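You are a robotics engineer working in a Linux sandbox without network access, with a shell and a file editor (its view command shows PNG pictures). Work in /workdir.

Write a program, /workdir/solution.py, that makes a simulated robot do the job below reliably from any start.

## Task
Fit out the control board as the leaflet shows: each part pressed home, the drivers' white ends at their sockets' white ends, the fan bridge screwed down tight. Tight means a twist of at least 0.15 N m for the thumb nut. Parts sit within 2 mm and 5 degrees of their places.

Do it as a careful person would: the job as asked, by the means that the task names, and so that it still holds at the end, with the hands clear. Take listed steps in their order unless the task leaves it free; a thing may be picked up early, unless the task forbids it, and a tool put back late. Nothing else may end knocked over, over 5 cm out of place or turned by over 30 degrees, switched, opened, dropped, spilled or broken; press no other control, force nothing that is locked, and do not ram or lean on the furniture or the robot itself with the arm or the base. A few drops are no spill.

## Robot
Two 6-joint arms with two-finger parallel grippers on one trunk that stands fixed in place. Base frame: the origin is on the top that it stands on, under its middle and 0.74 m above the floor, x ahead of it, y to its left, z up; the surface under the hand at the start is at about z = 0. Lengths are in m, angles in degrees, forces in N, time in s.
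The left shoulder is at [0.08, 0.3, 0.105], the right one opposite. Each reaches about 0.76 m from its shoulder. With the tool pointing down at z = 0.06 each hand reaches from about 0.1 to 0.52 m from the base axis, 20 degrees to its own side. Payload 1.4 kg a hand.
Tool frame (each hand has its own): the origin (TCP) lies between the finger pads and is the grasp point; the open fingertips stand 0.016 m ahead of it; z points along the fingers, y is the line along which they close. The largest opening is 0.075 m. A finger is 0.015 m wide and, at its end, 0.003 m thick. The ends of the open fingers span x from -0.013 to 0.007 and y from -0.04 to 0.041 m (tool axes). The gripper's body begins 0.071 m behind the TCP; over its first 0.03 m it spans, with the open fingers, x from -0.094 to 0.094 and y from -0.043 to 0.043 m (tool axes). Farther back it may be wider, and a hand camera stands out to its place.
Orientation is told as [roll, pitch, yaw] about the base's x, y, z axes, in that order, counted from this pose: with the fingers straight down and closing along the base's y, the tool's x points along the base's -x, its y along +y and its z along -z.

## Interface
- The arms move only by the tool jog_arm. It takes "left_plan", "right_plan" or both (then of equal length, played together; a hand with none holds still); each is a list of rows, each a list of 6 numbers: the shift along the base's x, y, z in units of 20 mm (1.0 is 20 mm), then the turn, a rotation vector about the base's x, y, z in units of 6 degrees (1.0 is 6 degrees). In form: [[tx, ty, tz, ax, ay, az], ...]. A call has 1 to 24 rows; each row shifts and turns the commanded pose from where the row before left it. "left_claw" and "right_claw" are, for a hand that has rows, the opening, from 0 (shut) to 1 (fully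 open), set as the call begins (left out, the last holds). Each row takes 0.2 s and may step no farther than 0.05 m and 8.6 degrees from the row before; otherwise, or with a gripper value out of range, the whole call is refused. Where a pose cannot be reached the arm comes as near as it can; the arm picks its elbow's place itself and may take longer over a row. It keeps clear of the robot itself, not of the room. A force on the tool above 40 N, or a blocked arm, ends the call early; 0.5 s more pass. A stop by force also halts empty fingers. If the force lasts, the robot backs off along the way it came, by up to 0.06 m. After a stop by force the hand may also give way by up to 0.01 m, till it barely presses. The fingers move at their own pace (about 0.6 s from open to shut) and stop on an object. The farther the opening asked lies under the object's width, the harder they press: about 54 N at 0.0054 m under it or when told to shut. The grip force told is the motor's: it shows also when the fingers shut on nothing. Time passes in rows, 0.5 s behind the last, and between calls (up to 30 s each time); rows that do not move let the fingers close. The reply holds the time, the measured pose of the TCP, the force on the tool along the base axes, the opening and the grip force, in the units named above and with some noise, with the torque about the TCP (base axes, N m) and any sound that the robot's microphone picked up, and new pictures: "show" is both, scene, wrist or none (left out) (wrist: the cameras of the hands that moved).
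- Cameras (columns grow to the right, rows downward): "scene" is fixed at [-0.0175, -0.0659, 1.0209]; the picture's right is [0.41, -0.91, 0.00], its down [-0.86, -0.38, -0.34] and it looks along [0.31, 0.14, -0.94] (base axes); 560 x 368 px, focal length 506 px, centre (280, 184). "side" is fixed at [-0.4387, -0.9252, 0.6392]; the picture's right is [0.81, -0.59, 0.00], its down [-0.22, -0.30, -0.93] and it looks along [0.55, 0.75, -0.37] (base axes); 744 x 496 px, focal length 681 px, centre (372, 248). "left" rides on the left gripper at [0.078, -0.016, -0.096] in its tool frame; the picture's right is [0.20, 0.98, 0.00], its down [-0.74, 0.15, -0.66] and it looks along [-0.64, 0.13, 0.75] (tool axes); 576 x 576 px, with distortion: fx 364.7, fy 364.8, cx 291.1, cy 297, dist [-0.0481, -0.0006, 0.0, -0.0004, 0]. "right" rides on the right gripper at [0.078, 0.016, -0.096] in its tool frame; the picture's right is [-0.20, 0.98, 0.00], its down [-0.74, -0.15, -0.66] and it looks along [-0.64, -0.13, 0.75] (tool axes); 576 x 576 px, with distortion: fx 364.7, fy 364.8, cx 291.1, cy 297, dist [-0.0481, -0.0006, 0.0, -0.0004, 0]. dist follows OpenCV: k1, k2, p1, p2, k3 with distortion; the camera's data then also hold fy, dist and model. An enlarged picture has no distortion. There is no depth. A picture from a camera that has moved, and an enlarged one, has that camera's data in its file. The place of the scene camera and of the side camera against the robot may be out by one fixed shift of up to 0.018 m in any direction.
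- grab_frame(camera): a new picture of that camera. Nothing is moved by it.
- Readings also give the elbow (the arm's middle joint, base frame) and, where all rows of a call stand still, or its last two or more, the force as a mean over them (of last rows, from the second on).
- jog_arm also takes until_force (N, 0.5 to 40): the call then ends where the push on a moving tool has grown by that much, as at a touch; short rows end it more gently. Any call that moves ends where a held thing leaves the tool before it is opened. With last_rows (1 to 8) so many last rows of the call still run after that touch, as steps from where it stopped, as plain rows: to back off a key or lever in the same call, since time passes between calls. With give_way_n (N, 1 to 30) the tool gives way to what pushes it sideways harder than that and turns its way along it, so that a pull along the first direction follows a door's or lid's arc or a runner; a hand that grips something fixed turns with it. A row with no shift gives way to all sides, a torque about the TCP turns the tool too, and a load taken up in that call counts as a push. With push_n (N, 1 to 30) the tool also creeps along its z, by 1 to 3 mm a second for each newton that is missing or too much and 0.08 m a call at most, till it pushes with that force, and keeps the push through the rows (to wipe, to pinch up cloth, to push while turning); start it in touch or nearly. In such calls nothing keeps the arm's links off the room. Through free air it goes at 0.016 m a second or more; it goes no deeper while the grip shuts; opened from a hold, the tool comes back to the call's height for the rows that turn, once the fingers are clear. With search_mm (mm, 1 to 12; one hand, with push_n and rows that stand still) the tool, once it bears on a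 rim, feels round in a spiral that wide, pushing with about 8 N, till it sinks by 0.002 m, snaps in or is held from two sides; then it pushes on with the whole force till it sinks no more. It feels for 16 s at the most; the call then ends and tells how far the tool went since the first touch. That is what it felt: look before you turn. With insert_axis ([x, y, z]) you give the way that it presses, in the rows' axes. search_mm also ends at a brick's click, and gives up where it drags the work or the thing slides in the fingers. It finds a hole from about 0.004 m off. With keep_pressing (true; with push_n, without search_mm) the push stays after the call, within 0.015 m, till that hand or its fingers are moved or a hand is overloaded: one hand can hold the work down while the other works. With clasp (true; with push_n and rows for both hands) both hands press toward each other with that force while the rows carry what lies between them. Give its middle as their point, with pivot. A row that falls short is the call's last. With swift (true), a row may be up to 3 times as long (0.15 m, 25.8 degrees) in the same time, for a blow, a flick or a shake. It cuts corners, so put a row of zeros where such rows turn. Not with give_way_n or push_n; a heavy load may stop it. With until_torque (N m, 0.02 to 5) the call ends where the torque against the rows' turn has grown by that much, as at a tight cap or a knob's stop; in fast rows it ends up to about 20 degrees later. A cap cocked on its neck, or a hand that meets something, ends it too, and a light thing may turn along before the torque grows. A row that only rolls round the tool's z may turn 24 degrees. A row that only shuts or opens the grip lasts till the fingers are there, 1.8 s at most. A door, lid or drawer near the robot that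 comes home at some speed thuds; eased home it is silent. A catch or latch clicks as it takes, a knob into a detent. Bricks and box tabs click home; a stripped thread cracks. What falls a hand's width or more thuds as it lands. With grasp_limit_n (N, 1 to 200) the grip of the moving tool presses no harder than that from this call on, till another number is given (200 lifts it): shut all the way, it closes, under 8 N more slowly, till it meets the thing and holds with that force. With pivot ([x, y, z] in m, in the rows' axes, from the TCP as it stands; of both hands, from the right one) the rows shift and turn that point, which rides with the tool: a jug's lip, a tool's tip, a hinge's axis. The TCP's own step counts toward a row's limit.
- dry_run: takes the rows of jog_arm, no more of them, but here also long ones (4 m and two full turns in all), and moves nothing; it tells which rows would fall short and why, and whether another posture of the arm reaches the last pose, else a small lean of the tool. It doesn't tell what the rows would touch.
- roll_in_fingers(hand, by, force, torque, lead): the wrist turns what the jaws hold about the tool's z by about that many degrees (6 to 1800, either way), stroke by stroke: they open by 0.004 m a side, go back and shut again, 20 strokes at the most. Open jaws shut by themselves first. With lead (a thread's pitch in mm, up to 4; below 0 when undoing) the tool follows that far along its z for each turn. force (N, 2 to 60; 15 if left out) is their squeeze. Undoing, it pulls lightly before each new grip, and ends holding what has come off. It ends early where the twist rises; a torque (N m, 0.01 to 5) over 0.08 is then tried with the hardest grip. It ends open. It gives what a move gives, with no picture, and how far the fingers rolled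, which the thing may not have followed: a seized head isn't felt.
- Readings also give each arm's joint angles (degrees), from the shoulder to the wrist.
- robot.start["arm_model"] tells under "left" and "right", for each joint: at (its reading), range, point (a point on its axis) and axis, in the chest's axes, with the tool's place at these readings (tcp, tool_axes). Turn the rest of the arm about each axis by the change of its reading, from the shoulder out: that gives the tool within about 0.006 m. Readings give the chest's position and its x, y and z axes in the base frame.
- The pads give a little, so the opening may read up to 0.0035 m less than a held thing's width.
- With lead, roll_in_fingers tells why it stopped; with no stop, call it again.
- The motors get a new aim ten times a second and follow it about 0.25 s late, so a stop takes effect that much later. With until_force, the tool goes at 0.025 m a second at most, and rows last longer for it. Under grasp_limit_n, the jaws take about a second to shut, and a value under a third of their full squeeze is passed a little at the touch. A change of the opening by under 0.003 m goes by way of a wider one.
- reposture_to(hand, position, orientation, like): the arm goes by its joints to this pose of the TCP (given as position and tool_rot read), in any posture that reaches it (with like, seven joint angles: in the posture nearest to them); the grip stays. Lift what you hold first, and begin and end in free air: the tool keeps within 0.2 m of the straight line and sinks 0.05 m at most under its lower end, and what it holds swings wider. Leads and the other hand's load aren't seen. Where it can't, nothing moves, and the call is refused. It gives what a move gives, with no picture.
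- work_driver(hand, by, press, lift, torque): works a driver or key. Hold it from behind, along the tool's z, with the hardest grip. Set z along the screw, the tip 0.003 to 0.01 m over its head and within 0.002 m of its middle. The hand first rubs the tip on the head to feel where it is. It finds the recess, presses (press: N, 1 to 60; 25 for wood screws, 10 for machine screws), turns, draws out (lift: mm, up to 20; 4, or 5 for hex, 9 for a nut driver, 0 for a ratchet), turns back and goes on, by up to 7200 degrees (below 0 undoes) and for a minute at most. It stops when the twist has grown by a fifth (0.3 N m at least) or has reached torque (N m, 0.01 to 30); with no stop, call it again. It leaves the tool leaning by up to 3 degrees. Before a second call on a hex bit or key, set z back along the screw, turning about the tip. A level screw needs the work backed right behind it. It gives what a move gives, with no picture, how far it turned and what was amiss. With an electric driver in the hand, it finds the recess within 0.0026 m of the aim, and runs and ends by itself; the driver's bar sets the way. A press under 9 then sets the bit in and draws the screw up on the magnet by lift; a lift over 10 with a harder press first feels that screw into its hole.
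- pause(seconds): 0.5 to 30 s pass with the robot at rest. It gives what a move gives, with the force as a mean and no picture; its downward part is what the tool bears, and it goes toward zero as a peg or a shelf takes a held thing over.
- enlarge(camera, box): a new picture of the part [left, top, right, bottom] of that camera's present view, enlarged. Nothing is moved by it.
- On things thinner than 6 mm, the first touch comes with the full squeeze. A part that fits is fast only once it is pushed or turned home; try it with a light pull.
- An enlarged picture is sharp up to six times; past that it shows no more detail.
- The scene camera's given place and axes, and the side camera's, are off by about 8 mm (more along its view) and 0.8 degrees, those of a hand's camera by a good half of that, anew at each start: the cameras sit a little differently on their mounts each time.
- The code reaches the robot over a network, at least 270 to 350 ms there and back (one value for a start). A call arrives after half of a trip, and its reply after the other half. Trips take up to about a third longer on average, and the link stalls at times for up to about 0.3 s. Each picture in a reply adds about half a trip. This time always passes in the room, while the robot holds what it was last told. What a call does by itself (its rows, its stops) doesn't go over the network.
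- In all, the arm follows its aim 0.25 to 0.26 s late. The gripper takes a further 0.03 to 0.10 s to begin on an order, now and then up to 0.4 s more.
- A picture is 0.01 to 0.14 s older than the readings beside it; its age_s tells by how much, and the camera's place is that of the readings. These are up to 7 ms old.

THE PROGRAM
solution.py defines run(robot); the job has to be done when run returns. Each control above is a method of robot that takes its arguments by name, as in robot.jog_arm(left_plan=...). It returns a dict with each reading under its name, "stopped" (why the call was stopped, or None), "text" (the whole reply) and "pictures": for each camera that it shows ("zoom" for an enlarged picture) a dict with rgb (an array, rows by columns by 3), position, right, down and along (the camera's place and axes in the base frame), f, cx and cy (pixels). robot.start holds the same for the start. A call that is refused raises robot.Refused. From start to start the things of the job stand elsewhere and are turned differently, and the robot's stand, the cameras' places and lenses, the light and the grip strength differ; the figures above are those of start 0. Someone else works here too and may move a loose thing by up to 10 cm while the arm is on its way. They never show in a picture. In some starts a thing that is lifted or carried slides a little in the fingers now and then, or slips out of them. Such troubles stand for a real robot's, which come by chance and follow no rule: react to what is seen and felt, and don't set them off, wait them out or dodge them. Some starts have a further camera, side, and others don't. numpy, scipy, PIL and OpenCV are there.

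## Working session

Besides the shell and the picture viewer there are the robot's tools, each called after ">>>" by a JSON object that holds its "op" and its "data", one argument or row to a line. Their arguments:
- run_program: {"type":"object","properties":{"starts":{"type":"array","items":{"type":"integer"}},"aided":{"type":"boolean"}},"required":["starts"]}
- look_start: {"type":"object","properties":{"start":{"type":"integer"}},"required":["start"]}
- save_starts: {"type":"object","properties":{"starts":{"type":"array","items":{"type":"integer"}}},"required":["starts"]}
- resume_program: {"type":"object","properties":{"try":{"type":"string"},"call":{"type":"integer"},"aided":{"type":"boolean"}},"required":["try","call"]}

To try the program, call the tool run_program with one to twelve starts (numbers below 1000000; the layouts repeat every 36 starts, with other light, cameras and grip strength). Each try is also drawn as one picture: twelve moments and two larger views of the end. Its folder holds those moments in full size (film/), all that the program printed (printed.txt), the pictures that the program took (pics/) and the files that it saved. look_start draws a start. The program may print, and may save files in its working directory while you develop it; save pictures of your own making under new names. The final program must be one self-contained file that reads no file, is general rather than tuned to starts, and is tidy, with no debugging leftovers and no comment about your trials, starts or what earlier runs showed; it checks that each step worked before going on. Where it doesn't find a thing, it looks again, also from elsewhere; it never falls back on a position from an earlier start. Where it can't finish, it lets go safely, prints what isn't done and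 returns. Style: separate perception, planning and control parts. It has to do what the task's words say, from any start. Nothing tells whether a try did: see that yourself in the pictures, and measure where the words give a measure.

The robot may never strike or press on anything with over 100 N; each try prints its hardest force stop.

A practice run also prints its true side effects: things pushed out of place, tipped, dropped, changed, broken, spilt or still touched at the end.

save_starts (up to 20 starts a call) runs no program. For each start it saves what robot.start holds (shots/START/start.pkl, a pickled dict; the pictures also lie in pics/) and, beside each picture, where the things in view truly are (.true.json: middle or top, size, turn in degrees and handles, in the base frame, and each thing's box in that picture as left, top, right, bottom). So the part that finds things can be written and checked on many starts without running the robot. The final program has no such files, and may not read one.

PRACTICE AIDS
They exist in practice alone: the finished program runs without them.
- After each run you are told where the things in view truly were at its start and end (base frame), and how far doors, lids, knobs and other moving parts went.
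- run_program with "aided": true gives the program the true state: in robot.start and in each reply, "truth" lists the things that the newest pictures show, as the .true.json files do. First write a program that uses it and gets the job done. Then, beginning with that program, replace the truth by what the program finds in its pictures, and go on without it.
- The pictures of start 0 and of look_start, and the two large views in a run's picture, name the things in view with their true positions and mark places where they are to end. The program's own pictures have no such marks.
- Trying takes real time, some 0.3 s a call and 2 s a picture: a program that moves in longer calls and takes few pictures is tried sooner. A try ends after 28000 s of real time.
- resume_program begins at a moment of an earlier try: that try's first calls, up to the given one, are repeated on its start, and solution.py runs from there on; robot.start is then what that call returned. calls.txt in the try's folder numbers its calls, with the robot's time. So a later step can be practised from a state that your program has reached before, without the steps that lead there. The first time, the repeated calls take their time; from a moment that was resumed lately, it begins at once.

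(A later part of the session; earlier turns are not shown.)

```bash
cd /workdir && ls runs/015_start2 | head -20; ls runs; grep -n "end of stroke\|truth\|SETBACK\|PRINT\|crack\|heard" runs/015_start2/debug.txt | cut -c1-330 | head -70
```

```text
calls.txt
debug.txt
film
film.png
log.pkl
pics
printed.txt
solution.py
003_start0
004_start0
005_start0
005_start10
005_start3
005_start5
005_start7
006_start0
007_start1
007_start19
008_start1
009_start0
009_start1
009_start2
009_start3
010_start0
010_start4
011_start0
011_start3
011_start5
011_start7
012_start0
012_start1
012_start2
012_start7
013_start21
013_start27
013_start28
013_start3
014_start0
014_start1
014_start2
014_start4
015_start1
015_start2
015_start21
015_start3
90: 168  366     truth [{'centre': [0.428, -0.281, 0.011], 'yaw': 135.0, 'tilt': 0, 'foot_top_z': [0.0, 0.022]}, {'centre': [0.377, 0.061, 0.067], 'yaw': 102.0, 'tilt': 0, 'foot_top_z': [0.056, 0.078]}]
91: 171  376      end of stroke: lag [-0.2   1.32  0.81  0.93 -0.23 -0.02] torque [-0.11, -0.08, 0.04] F[-1.7  1.   3.6] gap 21.7 grasp 15.9 tool-seat [-0.5  1.2 18.9]
96: 176  390     truth [{'centre': [0.428, -0.281, 0.011], 'yaw': 135.0, 'tilt': 0, 'foot_top_z': [0.0, 0.022]}, {'centre': [0.377, 0.061, 0.067], 'yaw': -136.0, 'tilt': 0, 'foot_top_z': [0.056, 0.078]}]
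97: 179  400      end of stroke: lag [-0.17  1.34  0.89  0.6   0.06 -0.37] torque [-0.13, -0.04, 0.05] F[-2.2  0.4  3.7] gap 21.9 grasp 16.1 tool-seat [ 1.3  2.3 20.5]
102: 184  413     truth [{'centre': [0.428, -0.281, 0.011], 'yaw': 135.0, 'tilt': 0, 'foot_top_z': [0.0, 0.022]}, {'centre': [0.377, 0.061, 0.066], 'yaw': -10.0, 'tilt': 0, 'foot_top_z': [0.055, 0.077]}]
103: 187  424      end of stroke: lag [-0.19  1.41  0.65  0.92 -0.07 -0.18] torque [-0.03, 0.05, 0.05] F[-0.1 -0.7  4.5] gap 21.9 grasp 16.1 tool-seat [ 0.8  2.8 19.9]
108: 192  438     truth [{'centre': [0.428, -0.281, 0.011], 'yaw': 135.0, 'tilt': 0, 'foot_top_z': [0.0, 0.022]}, {'centre': [0.377, 0.061, 0.066], 'yaw': 117.0, 'tilt': 0, 'foot_top_z': [0.055, 0.077]}]
109: 195  448      end of stroke: lag [-0.13  1.19  1.01  0.77  0.01 -0.35] torque [-0.04, -0.05, 0.02] F[-3.5  1.8  3.7] gap 21.6 grasp 16.1 tool-seat [ 0.   2.4 18. ]
114: 200  462     truth [{'centre': [0.428, -0.281, 0.011], 'yaw': 135.0, 'tilt': 0, 'foot_top_z': [0.0, 0.022]}, {'centre': [0.377, 0.061, 0.065], 'yaw': -112.0, 'tilt': 0, 'foot_top_z': [0.054, 0.076]}]
115: 203  473      end of stroke: lag [-0.2   1.26  0.89  0.69  0.1  -0.33] torque [-0.04, -0.07, 0.05] F[-2.1  0.   4. ] gap 21.5 grasp 15.9 tool-seat [ 0.1  1.8 18. ]
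120: 208  487     truth [{'centre': [0.428, -0.281, 0.011], 'yaw': 135.0, 'tilt': 0, 'foot_top_z': [0.0, 0.022]}, {'centre': [0.377, 0.061, 0.065], 'yaw': 11.0, 'tilt': 0, 'foot_top_z': [0.054, 0.076]}]
121: 211  498      end of stroke: lag [-0.1   1.13  1.09  0.75 -0.15 -0.21] torque [0.0, -0.09, 0.08] F[-1.9  1.5  3.3] gap 21.6 grasp 16.1 tool-seat [ 0.3  2.8 17.6]
126: 217  513     truth [{'centre': [0.428, -0.281, 0.011], 'yaw': 135.0, 'tilt': 0, 'foot_top_z': [0.0, 0.022]}, {'centre': [0.377, 0.061, 0.064], 'yaw': 132.0, 'tilt': 0, 'foot_top_z': [0.053, 0.075]}]
127: 220  524      end of stroke: lag [-0.27  0.92  1.11  0.87 -0.17 -0.48] torque [-0.11, -0.07, 0.04] F[-0.3 -0.6  4.9] gap 21.5 grasp 15.4 tool-seat [-0.4  1.2 17. ]
132: 225  538     truth [{'centre': [0.428, -0.281, 0.011], 'yaw': 135.0, 'tilt': 0, 'foot_top_z': [0.0, 0.022]}, {'centre': [0.377, 0.061, 0.064], 'yaw': -109.0, 'tilt': 0, 'foot_top_z': [0.053, 0.075]}]
133: 228  548      end of stroke: lag [-0.13  0.95  1.17  0.71 -0.34 -0.52] torque [-0.23, -0.03, 0.03] F[ 2.  -1.6  4.8] gap 21.6 grasp 15.6 tool-seat [ 0.   1.6 16.9]
138: 234  563     truth [{'centre': [0.428, -0.281, 0.011], 'yaw': 135.0, 'tilt': 0, 'foot_top_z': [0.0, 0.022]}, {'centre': [0.377, 0.061, 0.063], 'yaw': 11.0, 'tilt': 0, 'foot_top_z': [0.052, 0.074]}]
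139: 237  574      end of stroke: lag [-0.17  1.    0.83  0.75 -0.15 -0.36] torque [-0.09, -0.06, -0.01] F[-2.9  2.2  2.2] gap 21.6 grasp 16.1 tool-seat [-0.8  1.1 15.9]
144: 244  592     truth [{'centre': [0.428, -0.281, 0.011], 'yaw': 135.0, 'tilt': 0, 'foot_top_z': [0.0, 0.022]}, {'centre': [0.377, 0.061, 0.063], 'yaw': 130.0, 'tilt': 0, 'foot_top_z': [0.052, 0.074]}]
145: 247  602      end of stroke: lag [-0.23  1.07  0.58  1.24 -0.26 -1.13] torque [-0.04, -0.12, 0.14] F[-2.1 -0.1  3. ] gap 21.9 grasp 17.9 tool-seat [-1.   1.9 14.6]
150: 254  619     truth [{'centre': [0.428, -0.281, 0.011], 'yaw': 135.0, 'tilt': 0, 'foot_top_z': [0.0, 0.022]}, {'centre': [0.377, 0.061, 0.063], 'yaw': 77.0, 'tilt': 0, 'foot_top_z': [0.052, 0.074]}]
151: 257  630      end of stroke: lag [-0.1   0.91  0.72  0.89 -0.2  -1.23] torque [-0.1, -0.02, 0.15] F[ 1.2 -0.7  4.2] gap 21.8 grasp 16.5 tool-seat [ 0.9  1.6 15.1]
156: 263  645     truth [{'centre': [0.428, -0.281, 0.011], 'yaw': 135.0, 'tilt': 0, 'foot_top_z': [0.0, 0.022]}, {'centre': [0.377, 0.061, 0.063], 'yaw': 75.0, 'tilt': 0, 'foot_top_z': [0.052, 0.074]}]
157: 266  656      end of stroke: lag [ 0.01  0.55  0.39  1.72 -0.55 -0.84] torque [-0.18, 0.02, 0.06] F[ 2.2 -2.4  2.7] gap 22.1 grasp 18.4 tool-seat [ 3.4  2.6 10.6]
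162: 272  671     truth [{'centre': [0.428, -0.281, 0.011], 'yaw': 135.0, 'tilt': 0, 'foot_top_z': [0.0, 0.022]}, {'centre': [0.377, 0.061, 0.063], 'yaw': -1.0, 'tilt': 0, 'foot_top_z': [0.052, 0.074]}]
163: 275  682      end of stroke: lag [-0.04  0.43  0.6   1.62 -0.98 -1.23] torque [-0.02, 0.01, 0.14] F[-3.   3.2  0.7] gap 21.8 grasp 16.5 tool-seat [3.6 3.  9.6]
168: 281  697     truth [{'centre': [0.428, -0.281, 0.011], 'yaw': 135.0, 'tilt': 0, 'foot_top_z': [0.0, 0.022]}, {'centre': [0.377, 0.061, 0.063], 'yaw': -16.0, 'tilt': 0, 'foot_top_z': [0.052, 0.074]}]
169: 284  709      end of stroke: lag [-0.18  0.87  0.87  1.03 -0.32 -1.41] torque [-0.03, -0.03, 0.15] F[ 1.9 -1.6  3. ] gap 21.7 grasp 16.2 tool-seat [-0.   1.8 15. ]
174: 291  726     truth [{'centre': [0.428, -0.281, 0.011], 'yaw': 135.0, 'tilt': 0, 'foot_top_z': [0.0, 0.022]}, {'centre': [0.377, 0.061, 0.063], 'yaw': -16.0, 'tilt': 0, 'foot_top_z': [0.052, 0.074]}]
175: 294  737      end of stroke: lag [-0.21  0.86  0.72  1.29 -0.17 -1.35] torque [-0.26, -0.03, 0.15] F[ 1.1 -1.7  4. ] gap 21.8 grasp 15.9 tool-seat [-1.1  0.8 14.8]
180: 300  752     truth [{'centre': [0.428, -0.281, 0.011], 'yaw': 135.0, 'tilt': 0, 'foot_top_z': [0.0, 0.022]}, {'centre': [0.377, 0.061, 0.063], 'yaw': -16.0, 'tilt': 0, 'foot_top_z': [0.052, 0.074]}]
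181: 303  763      end of stroke: lag [-0.03  0.62  0.58  1.46 -0.16 -1.27] torque [-0.17, -0.11, 0.21] F[-1.7 -0.1  2. ] gap 21.9 grasp 16.0 tool-seat [ 1.4  2.4 10.6]
186: 309  778     truth [{'centre': [0.428, -0.281, 0.011], 'yaw': 135.0, 'tilt': 0, 'foot_top_z': [0.0, 0.022]}, {'centre': [0.377, 0.061, 0.063], 'yaw': -16.0, 'tilt': 0, 'foot_top_z': [0.052, 0.074]}]
187: 312  788      end of stroke: lag [-0.27  0.81  0.93  0.47  0.24 -1.54] torque [-0.1, -0.11, 0.14] F[ 0.4 -1.7  3.8] gap 21.7 grasp 16.5 tool-seat [-0.1  1.5 15.2]
192: 317  802     truth [{'centre': [0.428, -0.281, 0.011], 'yaw': 135.0, 'tilt': 0, 'foot_top_z': [0.0, 0.022]}, {'centre': [0.377, 0.061, 0.063], 'yaw': -16.0, 'tilt': 0, 'foot_top_z': [0.052, 0.074]}]
193: 320  814      end of stroke: lag [-0.23  0.52  1.16  0.5   0.01 -1.52] torque [-0.01, -0.08, 0.18] F[ 0.4 -1.2  2.7] gap 21.8 grasp 16.2 tool-seat [-0.6  1.7 15.4]
198: 325  827     truth [{'centre': [0.428, -0.281, 0.011], 'yaw': 135.0, 'tilt': 0, 'foot_top_z': [0.0, 0.022]}, {'centre': [0.377, 0.061, 0.063], 'yaw': -16.0, 'tilt': 0, 'foot_top_z': [0.052, 0.074]}]
199: 328  839      end of stroke: lag [-0.25  0.72  1.17  0.12 -0.24 -1.5 ] torque [-0.06, -0.03, 0.13] F[-3.2  2.4  2.3] gap 21.7 grasp 16.6 tool-seat [ 0.2  1.9 15. ]
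204: 336  857     truth [{'centre': [0.428, -0.281, 0.011], 'yaw': 135.0, 'tilt': 0, 'foot_top_z': [0.0, 0.022]}, {'centre': [0.377, 0.061, 0.063], 'yaw': -16.0, 'tilt': 0, 'foot_top_z': [0.052, 0.074]}]
205: 339  870      end of stroke: lag [-0.34  0.57  1.23 -0.17  0.58 -1.4 ] torque [0.06, 0.02, 0.13] F[-2.3  0.2  1.4] gap 21.7 grasp 16.2 tool-seat [ 0.4  1.6 15. ]
210: 347  888     truth [{'centre': [0.428, -0.281, 0.011], 'yaw': 135.0, 'tilt': 0, 'foot_top_z': [0.0, 0.022]}, {'centre': [0.377, 0.061, 0.063], 'yaw': -16.0, 'tilt': 0, 'foot_top_z': [0.052, 0.074]}]
211: 350  899      end of stroke: lag [-0.05  0.09  1.04  0.16  0.13 -1.39] torque [-0.08, -0.03, 0.14] F[-1.1  0.6 -0.4] gap 21.9 grasp 17.6 tool-seat [ 2.   3.2 11.2]
216: 358  918     truth [{'centre': [0.428, -0.281, 0.011], 'yaw': 135.0, 'tilt': 0, 'foot_top_z': [0.0, 0.022]}, {'centre': [0.377, 0.061, 0.063], 'yaw': -16.0, 'tilt': 0, 'foot_top_z': [0.052, 0.074]}]
217: 361  931      end of stroke: lag [-0.21  0.46  0.91  0.    0.56 -1.55] torque [-0.26, -0.1, 0.14] F[-1.7  0.9  1.3] gap 21.7 grasp 15.8 tool-seat [ 0.5  2.1 16.2]
219: 364  942    SETBACK in screw_down thumb nut@[392.  79.  68.] up[0. 0. 1.] [392.1  79.2  50.6] : the thumb nut did not get tight
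220: 364  942   PRINT left nut: the thumb nut did not get tight; trying again
228: 373  958     truth [{'centre': [0.428, -0.281, 0.011], 'yaw': 135.0, 'tilt': 0, 'foot_top_z': [0.0, 0.022]}, {'centre': [0.377, 0.061, 0.063], 'yaw': -16.0, 'tilt': 0, 'foot_top_z': [0.052, 0.074]}]
229: 376  969      end of stroke: lag [-0.25  0.16  1.22 -0.48  0.36 -1.59] torque [-0.25, -0.14, 0.14] F[-1.  -0.9  2.3] gap 21.8 grasp 16.9 tool-seat [ 0.4  1.3 17.9]
234: 384  988     truth [{'centre': [0.428, -0.281, 0.011], 'yaw': 135.0, 'tilt': 0, 'foot_top_z': [0.0, 0.022]}, {'centre': [0.377, 0.061, 0.063], 'yaw': -16.0, 'tilt': 0, 'foot_top_z': [0.052, 0.074]}]
235: 387  999      end of stroke: lag [-0.39  0.12  1.62 -0.96  1.11 -1.57] torque [-0.09, -0.15, 0.19] F[ 0.2 -3.3  3.4] gap 21.7 grasp 15.5 tool-seat [-2.5 -0.1 17.9]
240: 395 1017     truth [{'centre': [0.428, -0.281, 0.011], 'yaw': 135.0, 'tilt': 0, 'foot_top_z': [0.0, 0.022]}, {'centre': [0.377, 0.061, 0.063], 'yaw': -16.0, 'tilt': 0, 'foot_top_z': [0.052, 0.074]}]
242: 397 1023      SETBACK in jog ([29.78 31.64 77.06 76.13 89.4  92.03] [29.79 32.61 75.62 76.61 89.4  87.29] [30.91 33.93 73.62 77.28 89.4  80.08]) None : the left arm stopped early: stopped in row 17 (left hand): the held thing left the tool; the commanded pose is now the measured one
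243: 398 1025   PRINT left nut: the left arm stopped early: stopped in row 17 (left hand): the held thing left the tool; the commanded pose is now the measured one; trying again
251: 406 1042     truth [{'centre': [0.428, -0.281, 0.011], 'yaw': 135.0, 'tilt': 0, 'foot_top_z': [0.0, 0.022]}, {'centre': [0.377, 0.061, 0.063], 'yaw': -16.0, 'tilt': 0, 'foot_top_z': [0.052, 0.074]}]
252: 409 1052      end of stroke: lag [-0.13  0.93  0.74  0.52 -0.16 -0.49] torque [-0.1, -0.1, 0.07] F[-0.4 -2.4  4.1] gap 21.7 grasp 16.9 tool-seat [ 1.3  0.4 14.7]
256: 413 1062     SETBACK in check_seat left thumb nut@[392.  79.  63.] up[-0. -0.  1.] [392.1  79.2  50.6] : the board can't be made out
257: 413 1062   PRINT left nut: the board can't be made out; trying again
265: 423 1081     truth [{'centre': [0.428, -0.281, 0.011], 'yaw': 135.0, 'tilt': 0, 'foot_top_z': [0.0, 0.022]}, {'centre': [0.377, 0.061, 0.063], 'yaw': -16.0, 'tilt': 0, 'foot_top_z': [0.052, 0.074]}]
266: 426 1092      end of stroke: lag [-0.12  0.59  0.72  0.31 -0.06 -0.26] torque [-0.17, -0.13, -0.02] F[ 2.5 -2.7  3.7] gap 21.7 grasp 15.6 tool-seat [ 0.2  0.  10.8]
271: 431 1104     truth [{'centre': [0.428, -0.281, 0.011], 'yaw': 135.0, 'tilt': 0, 'foot_top_z': [0.0, 0.022]}, {'centre': [0.377, 0.061, 0.063], 'yaw': -16.0, 'tilt': 0, 'foot_top_z': [0.052, 0.074]}]
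272: 434 1114      end of stroke: lag [-0.13  0.7   0.67  0.78  0.15 -0.08] torque [0.11, 0.04, 0.04] F[ 2.2 -2.9  2.2] gap 21.7 grasp 15.7 tool-seat [-0.2  1.6 11.7]
277: 441 1129     truth [{'centre': [0.428, -0.281, 0.011], 'yaw': 135.0, 'tilt': 0, 'foot_top_z': [0.0, 0.022]}, {'centre': [0.377, 0.061, 0.063], 'yaw': -16.0, 'tilt': 0, 'foot_top_z': [0.052, 0.074]}]
278: 444 1140      end of stroke: lag [-0.25  0.79  0.73  0.65 -0.26 -0.24] torque [0.0, -0.09, -0.07] F[ 1.7 -1.9  2.4] gap 21.7 grasp 16.1 tool-seat [-0.7  1.1 12.6]
283: 450 1154     truth [{'centre': [0.428, -0.281, 0.011], 'yaw': 135.0, 'tilt': 0, 'foot_top_z': [0.0, 0.022]}, {'centre': [0.377, 0.061, 0.063], 'yaw': -16.0, 'tilt': 0, 'foot_top_z': [0.052, 0.074]}]
284: 453 1164      end of stroke: lag [-0.08  0.78  0.48  0.43 -0.1  -0.35] torque [-0.01, -0.07, 0.03] F[-3.1  0.7  0.5] gap 21.7 grasp 15.9 tool-seat [ 0.1  1.6 10.8]
289: 460 1180     truth [{'centre': [0.428, -0.281, 0.011], 'yaw': 135.0, 'tilt': 0, 'foot_top_z': [0.0, 0.022]}, {'centre': [0.377, 0.061, 0.063], 'yaw': -16.0, 'tilt': 0, 'foot_top_z': [0.052, 0.074]}]
290: 463 1190      end of stroke: lag [ 0.31  0.65  0.76  1.5  -1.77 -0.44] torque [-0.12, -0.16, 0.03] F[-0.5  2.8  0.3] gap 21.8 grasp 16.5 tool-seat [ 7.7  5.8 10.7]
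295: 469 1204     truth [{'centre': [0.428, -0.281, 0.011], 'yaw': 135.0, 'tilt': 0, 'foot_top_z': [0.0, 0.022]}, {'centre': [0.377, 0.061, 0.063], 'yaw': -23.0, 'tilt': 0, 'foot_top_z': [0.052, 0.074]}]
296: 472 1213      end of stroke: lag [-0.07  0.89  0.28  0.95 -0.28 -0.54] torque [-0.1, -0.03, 0.07] F[-2.7  2.3  1.3] gap 22.1 grasp 16.2 tool-seat [ 0.8  1.8 11.6]
301: 479 1229     truth [{'centre': [0.428, -0.281, 0.011], 'yaw': 135.0, 'tilt': 0, 'foot_top_z': [0.0, 0.022]}, {'centre': [0.377, 0.061, 0.063], 'yaw': -23.0, 'tilt': 0, 'foot_top_z': [0.052, 0.074]}]
```

```bash
cd /workdir && cat src/30_fit.py
```

```text
# ======================================================================================
# Perception: pictures and fitting shapes to them
# ======================================================================================

COLOUR_WEIGHT = 0.3


class View:
    """An undistorted picture and the pose of the camera that took it."""

    def __init__(self, picture, camera):
        self.rgb = picture["rgb"].astype(np.float32)
        self.f, self.centre = float(picture["f"]), np.array([picture["cx"], picture["cy"]], float) - 0.5
        self.camera = camera
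        self.size = np.array(self.rgb.shape[1::-1])
        self._blurred = {}

    def blurred(self, sigma):
        if sigma not in self._blurred:
            self._blurred[sigma] = cv2.GaussianBlur(self.rgb, (0, 0), sigma)
        return self._blurred[sigma]

    def pixels(self, points):
        local = apply(inv(self.camera), points)
        return self.centre + self.f * local[..., :2] / np.maximum(local[..., 2:], 1.0)

    def depth(self, point):
        return float(apply(inv(self.camera), point)[2])

    def slopes(self, pixels):
        return (pixels - self.centre) / self.f

    def rays(self, pixels):
        slopes = self.slopes(np.asarray(pixels, float))
        return np.concatenate([slopes, np.ones_like(slopes[..., :1])], -1) @ self.camera[:3, :3].T

    def on_level(self, pixels, height):
        rays = self.rays(pixels)
        return self.camera[:3, 3] + rays * (height - self.camera[2, 3]) / np.minimum(rays[..., 2:], -1e-3)

    def contains(self, pixels, margin=0.0):
        return np.all((pixels >= margin) & (pixels <= self.size - 1 - margin), axis=-1)

    def hidden(self, pixels, depths, blockers):
        """Which pixels show one of the blockers (shape, pose) in front of these depths."""
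        out = np.zeros(len(pixels), bool)
        for shape, where in blockers:
            out |= shape.cast(inv(self.camera) @ where, self.slopes(pixels))[1] < depths
        return out


def camera_pose(picture):
    axes = np.column_stack([picture[k] for k in ("right", "down", "along")])
    return pose(np.array(picture["position"]) * 1000, Rotation.from_matrix(axes).as_matrix())


def sample(image, pixels):
    pixels = pixels.astype(np.float32)
    return cv2.remap(image, pixels[..., 0], pixels[..., 1], cv2.INTER_LINEAR, borderMode=cv2.BORDER_REPLICATE)


class Outline:
    """Points on the edges of a shape that a view shows, and the materials on either side."""

    def __init__(self, view, shape, where, spacing, blockers=(), coarse=False):
        in_camera = inv(view.camera) @ where
        eye = inv(in_camera)[:3, 3]
        facing = (shape.face_normals @ eye > shape.face_offsets)[shape.edge_faces]
        shown = np.where(shape.smooth, facing[:, 0] != facing[:, 1], facing.any(1))
        shown = np.where(shape.decal, facing[:, 1], shown) & ~(shape.fine & coarse)
        ends = view.pixels(apply(where, shape.ends))
        shown &= (ends.max(1) > 0).all(1) & (ends.min(1) < view.size).all(1)
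        along = ends[:, 1] - ends[:, 0]
        wanted = np.minimum(np.linalg.norm(along, axis=1), 2000) * shown / spacing
        counts = np.diff(np.floor(np.r_[0, np.cumsum(wanted)] + 0.5)).astype(int)
        edge = np.repeat(np.arange(len(counts)), counts)
        share = (np.arange(len(edge)) - np.repeat(np.cumsum(counts) - counts, counts) + 0.5) / counts[edge]
        points = shape.edge_points(edge, share, eye)
        pixels = view.pixels(apply(where, points))
        inside = view.contains(pixels, 3)
        edge, share, points, pixels = edge[inside], share[inside], points[inside], pixels[inside]
        depths = apply(in_camera, points)[:, 2]
        normals = unit(along[edge][:, ::-1] * [1, -1])
        aside = normals * (0.5 + 0.5 * shape.radius[edge] * view.f / depths)[:, None]
        face, depth = shape.cast(in_camera, view.slopes(np.concatenate([pixels - aside, pixels + aside])))
        face, depth = face.reshape(2, -1), depth.reshape(2, -1)
        own = (face // shape.faces_each == shape.edge_faces[edge, 0] // shape.faces_each) & (face >= 0)
        keep = own.any(0) & (own | (depth > depths - 0.6)).all(0)
        materials = np.where(face >= 0, shape.face_materials[face], 0)
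        parallel = np.sum(shape.face_normals[face[0]] * shape.face_normals[face[1]], axis=1) > 0.9
        keep &= ~((materials[0] == materials[1]) & parallel)
        keep[keep] = ~view.hidden(pixels[keep], depths[keep] - 0.5, blockers)
        self.edge, self.share, self.points = edge[keep], share[keep], points[keep]
        self.pixels, self.normals, self.materials = pixels[keep], normals[keep], materials[:, keep]

    def __len__(self):
        return len(self.edge)

    def responses(self, view, span, step):
        """How much the picture looks like each edge at offsets across it, and its plain slope."""
        offsets = np.arange(-span - 3, span + 4) * step
        spots = self.pixels[:, None] + self.normals[:, None] * offsets[:, None]
        along = (self.normals[:, ::-1] * [1, -1])[:, None] * 1.5 * step
        image = view.blurred(0.7 * step)
        colour = (sample(image, spots - along) + sample(image, spots) + sample(image, spots + along)) / 3
        slope = (colour[:, 4:-2] - colour[:, 2:-4])
        mean = (colour[:, :-6] + colour[:, 6:] + colour[:, 3:-3]) / 3
        level = np.linalg.norm(mean, axis=2) + 60
        hue = unit(mean + 4)
        shade = np.sum(slope * hue, axis=2)
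        tint = slope - shade[..., None] * hue
        before, after = self.materials
        order = np.sign(SHADE_RANK[after] - SHADE_RANK[before]) * (np.abs(SHADE_RANK[after] - SHADE_RANK[before]) > 1)
        change = HUES[after] - HUES[before]
        change = unit(change) * (np.linalg.norm(change, axis=1, keepdims=True) > 0.12)
        shade = np.where(order[:, None] == 0, np.abs(shade), np.maximum(shade * order[:, None], -0.25 * shade * order[:, None]))
        tinted = np.einsum("pok,pk->po", tint, change)
        tinted = np.where(change.any(1)[:, None], tinted, 0.5 * np.linalg.norm(tint, axis=2))
        return np.maximum(shade + 2.0 * tinted, 0) / level, np.linalg.norm(slope, axis=2)

    def candidates(self, view, span, step, count=3):
        """Offsets in pixels of the likeliest edges near each point, and their strengths (0 to 1)."""
        response, slope = self.responses(view, span + 1, step)
        peaks = (slope[:, 1:-1] >= slope[:, :-2]) & (slope[:, 1:-1] > slope[:, 2:])
        strength = response[:, 1:-1] * peaks
        best = np.argsort(-strength, axis=1)[:, :count]
        left, middle, right = (np.take_along_axis(slope, best + k, 1) for k in range(3))
        offsets = best - span + np.clip(0.5 * (right - left) / np.maximum(2 * middle - left - right, 1e-6), -0.5, 0.5)
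        strength = np.take_along_axis(strength, best, 1) ** 2
        return offsets * step, strength / (strength + 0.07 ** 2)

    def jacobian(self, view, where):
        """Pixels across each edge per mm of shift and per degree of turn of the shape."""
        lever = self.points @ where[:3, :3].T
        local = apply(inv(view.camera), lever + where[:3, 3])
        sideways = np.sum(self.normals * local[:, :2], axis=1) / local[:, 2]
        gradient = (np.c_[self.normals, -sideways] * view.f / local[:, 2:]) @ view.camera[:3, :3].T
        return np.c_[gradient, np.radians(np.cross(lever, gradient))]


@dataclass
class Fit:
    """A fitted pose, its information matrix, and how well the picture bears it out."""
    pose: np.ndarray
    information: np.ndarray
    support: float = 0.0
    evidence: float = 0.0
    points: int = 0

    def spread(self):
        return np.sqrt(np.diag(np.linalg.inv(self.information)))


def belief(shift, turn):
    """Information matrix of a pose that is known to within so many mm and degrees."""
    return np.diag(np.r_[np.broadcast_to(shift, 3), np.broadcast_to(turn, 3)] ** -2.0)


def fit_shape(view, shape, start, prior, reach=1.5, blockers=(), expected=None, quick=False):
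    """Moves a shape from its start pose till its edges lie on the picture's, up to `reach` mm away."""
    expected = start if expected is None else expected
    scale = view.f / max(view.depth(apply(start, shape.centre)), 60.0)
    ranges = [max(reach * scale, 3.0)]
    while ranges[-1] > 4.0:
        ranges.append(ranges[-1] / (2.5 if quick else 2.0))
    where, information = start, prior
    for search in ranges + ([] if quick else [2.5]):
        step = max(1, int(round(search / 7)))
        outline = Outline(view, shape, where, 7.0 if quick or step > 1 else 4.0, blockers, coarse=search > 1.2 * scale)
        if len(outline) < 12:
            return Fit(where, prior)
        offsets, strengths = outline.candidates(view, int(np.ceil(search / step)), step)
        J = outline.jacobian(view, where)
        bias, move = difference(expected, where), np.zeros(6)
        for width in np.maximum(search * np.array([0.6, 0.45, 0.35, 0.25, 0.2]), 0.6):
            misses = offsets - (J @ move)[:, None]
            weights = strengths * np.exp(-0.5 * (misses / width) ** 2)
            total = weights.sum(1)
            target = (weights * offsets).sum(1) / (total + 1e-9)
            weight = total / (total + 0.25) / (4 * width) ** 2
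            information = J.T @ (J * weight[:, None]) + prior
            move = np.linalg.solve(information, J.T @ (weight * target) + prior @ bias)
        where = nudged(where, move)
    misses = offsets - (J @ move)[:, None]
    found = np.minimum((strengths * np.exp(-0.5 * (misses / 1.2) ** 2)).max(1) / shape.crispness, 1.1)
    contrast = outline.materials[0] != outline.materials[1]
    length = (7.0 if quick else 4.0) / scale
    evidence = length * np.sum(found - np.where(contrast, 0.45, 0.2))
    return Fit(where, information, float(found[contrast].mean()) if contrast.any() else 0.0, evidence, len(outline))


def likeness(rgb, material):
    """How much each colour looks like the material, whatever its shading (0 to 1)."""
    colour = np.float32(MATERIALS[material][0])
    tint, wanted = rgb - rgb.mean(-1, keepdims=True), colour - colour.mean()
    strength = np.linalg.norm(tint, axis=-1)
    off_hue = np.degrees(np.arccos(np.clip(tint @ unit(wanted) / (strength + 1e-3), -1, 1)))
    saturation = strength / (np.linalg.norm(rgb, axis=-1) + 25) / (np.linalg.norm(wanted) / np.linalg.norm(colour))
    return np.clip((24 - off_hue) / 10, 0, 1) * np.clip((saturation - 0.35) / 0.2, 0, 1)


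def covered(view, shape, where, spacing):
    """Pixels on a grid that the shape covers, their materials and their depths."""
    corners = view.pixels(apply(where, shape.corners))
    lo, hi = np.maximum(corners.min(0), 0), np.minimum(corners.max(0), view.size - 1)
    grid = np.stack(np.meshgrid(*(np.arange(np.ceil(a / spacing), b / spacing) for a, b in zip(lo, hi))), -1)
    grid = grid.reshape(-1, 2) * spacing
    face, depth = shape.cast(inv(view.camera) @ where, view.slopes(grid))
    return grid[face >= 0], shape.face_materials[face[face >= 0]], depth[face >= 0]


def colour_evidence(view, kind, where, blockers=()):
    """Area in mm2 of the picture whose colour speaks for the part being there, less that against."""
    if kind.colour is None:
        return 0.0
    scale = view.f / view.depth(apply(where, kind.shape.centre))
    pixels, materials, depths = covered(view, kind.shape, where, 0.6 * scale)
    seen = ~view.hidden(pixels, depths, blockers)
    if not seen.any():
        return 0.0
    alike = likeness(sample(view.blurred(0.7), pixels[None, seen])[0], kind.colour)
    body = materials[seen] == MATERIAL_INDEX[kind.colour]
    return 0.36 * float(np.sum(np.where(body, 1.3 * alike - 0.3, 0.3 - 0.8 * alike)))


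def search_shape(view, shape, colour, centre, rotations, radius, blockers=(), keep=8):
    """Slides a shape, in each rotation, over the picture round a point; the best poses first."""
    depth, grain = view.depth(centre), max(shape.reach / 45, 1.0)
    zoom = min(2.0 / grain * depth / view.f, 1.0)
    slide, half = int(radius * zoom * view.f / depth), int((radius + shape.reach * 1.2 + 3) * zoom * view.f / depth)
    corner = view.pixels(centre) - half / zoom
    grid = np.stack(np.meshgrid(*2 * [np.arange(2 * half + 1)]), -1) / zoom + corner
    image = sample(view.blurred(round(max(0.45 / zoom, 0.5), 1)), grid)
    usable = view.contains(grid)
    usable &= ~view.hidden(grid.reshape(-1, 2), depth + 10, blockers).reshape(usable.shape)
    level = np.linalg.norm(cv2.blur(image, (5, 5)), axis=2) + 60
    dx, dy = (cv2.Sobel(image, cv2.CV_32F, a, 1 - a) / 4 for a in (1, 0))
    angles = np.radians(np.arange(8) * 22.5)
    slopes = np.array([np.linalg.norm(dx * np.cos(a) + dy * np.sin(a), axis=2) / level for a in angles], np.float32)
    slopes = np.maximum(slopes - 0.7 * np.roll(slopes, 4, axis=0), 0) ** 2
    maps = [cv2.GaussianBlur(cv2.dilate(s / (s + 0.1 ** 2), np.ones((2, 2))), (0, 0), 0.8) - 0.3 for s in slopes]
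    alike = likeness(image, colour) if colour else np.full(usable.shape, 0.375)
    maps = np.array(maps + [1.3 * alike - 0.3, 0.3 - 0.8 * alike], np.float32) * usable
    windows = sliding_window_view(maps, (2 * slide + 1, 2 * slide + 1), axis=(1, 2))
    found, pitch = [], 1.5 * grain * view.f / depth
    for rotation in rotations:
        where = pose(centre - rotation @ shape.centre, rotation)
        outline = Outline(view, shape, where, pitch, coarse=True)
        inner, materials, _ = covered(view, shape, where, pitch if colour else 99)
        direction = np.round(np.degrees(np.arctan2(outline.normals[:, 1], outline.normals[:, 0])) / 22.5).astype(int) % 8
        layer = np.r_[direction, np.where(materials == MATERIAL_INDEX.get(colour), 8, 9)]
        weights = np.r_[np.where(outline.materials[0] == outline.materials[1], 0.8, 1.5), np.full(len(inner), 2.25 * COLOUR_WEIGHT)]
        spots = np.round((np.concatenate([outline.pixels, inner]) - corner) * zoom).astype(int) - slide
        spots = np.clip(spots, 0, windows.shape[1] - 1)
        score = np.tensordot(np.float32(weights), windows[layer, spots[:, 1], spots[:, 0]], 1)
        row, column = np.unravel_index(score.argmax(), score.shape)
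        shift = view.camera[:3, :2] @ (np.array([column, row]) - slide) / zoom * depth / view.f
        found.append((float(score.max()), shifted(where, shift)))
    found.sort(key=lambda item: -item[0])
    best = []
    for _, where in found:
        if len(best) < keep and all(pose_gap(where, other)[1] > 25 for other in best):
            best.append(where)
    return best
```

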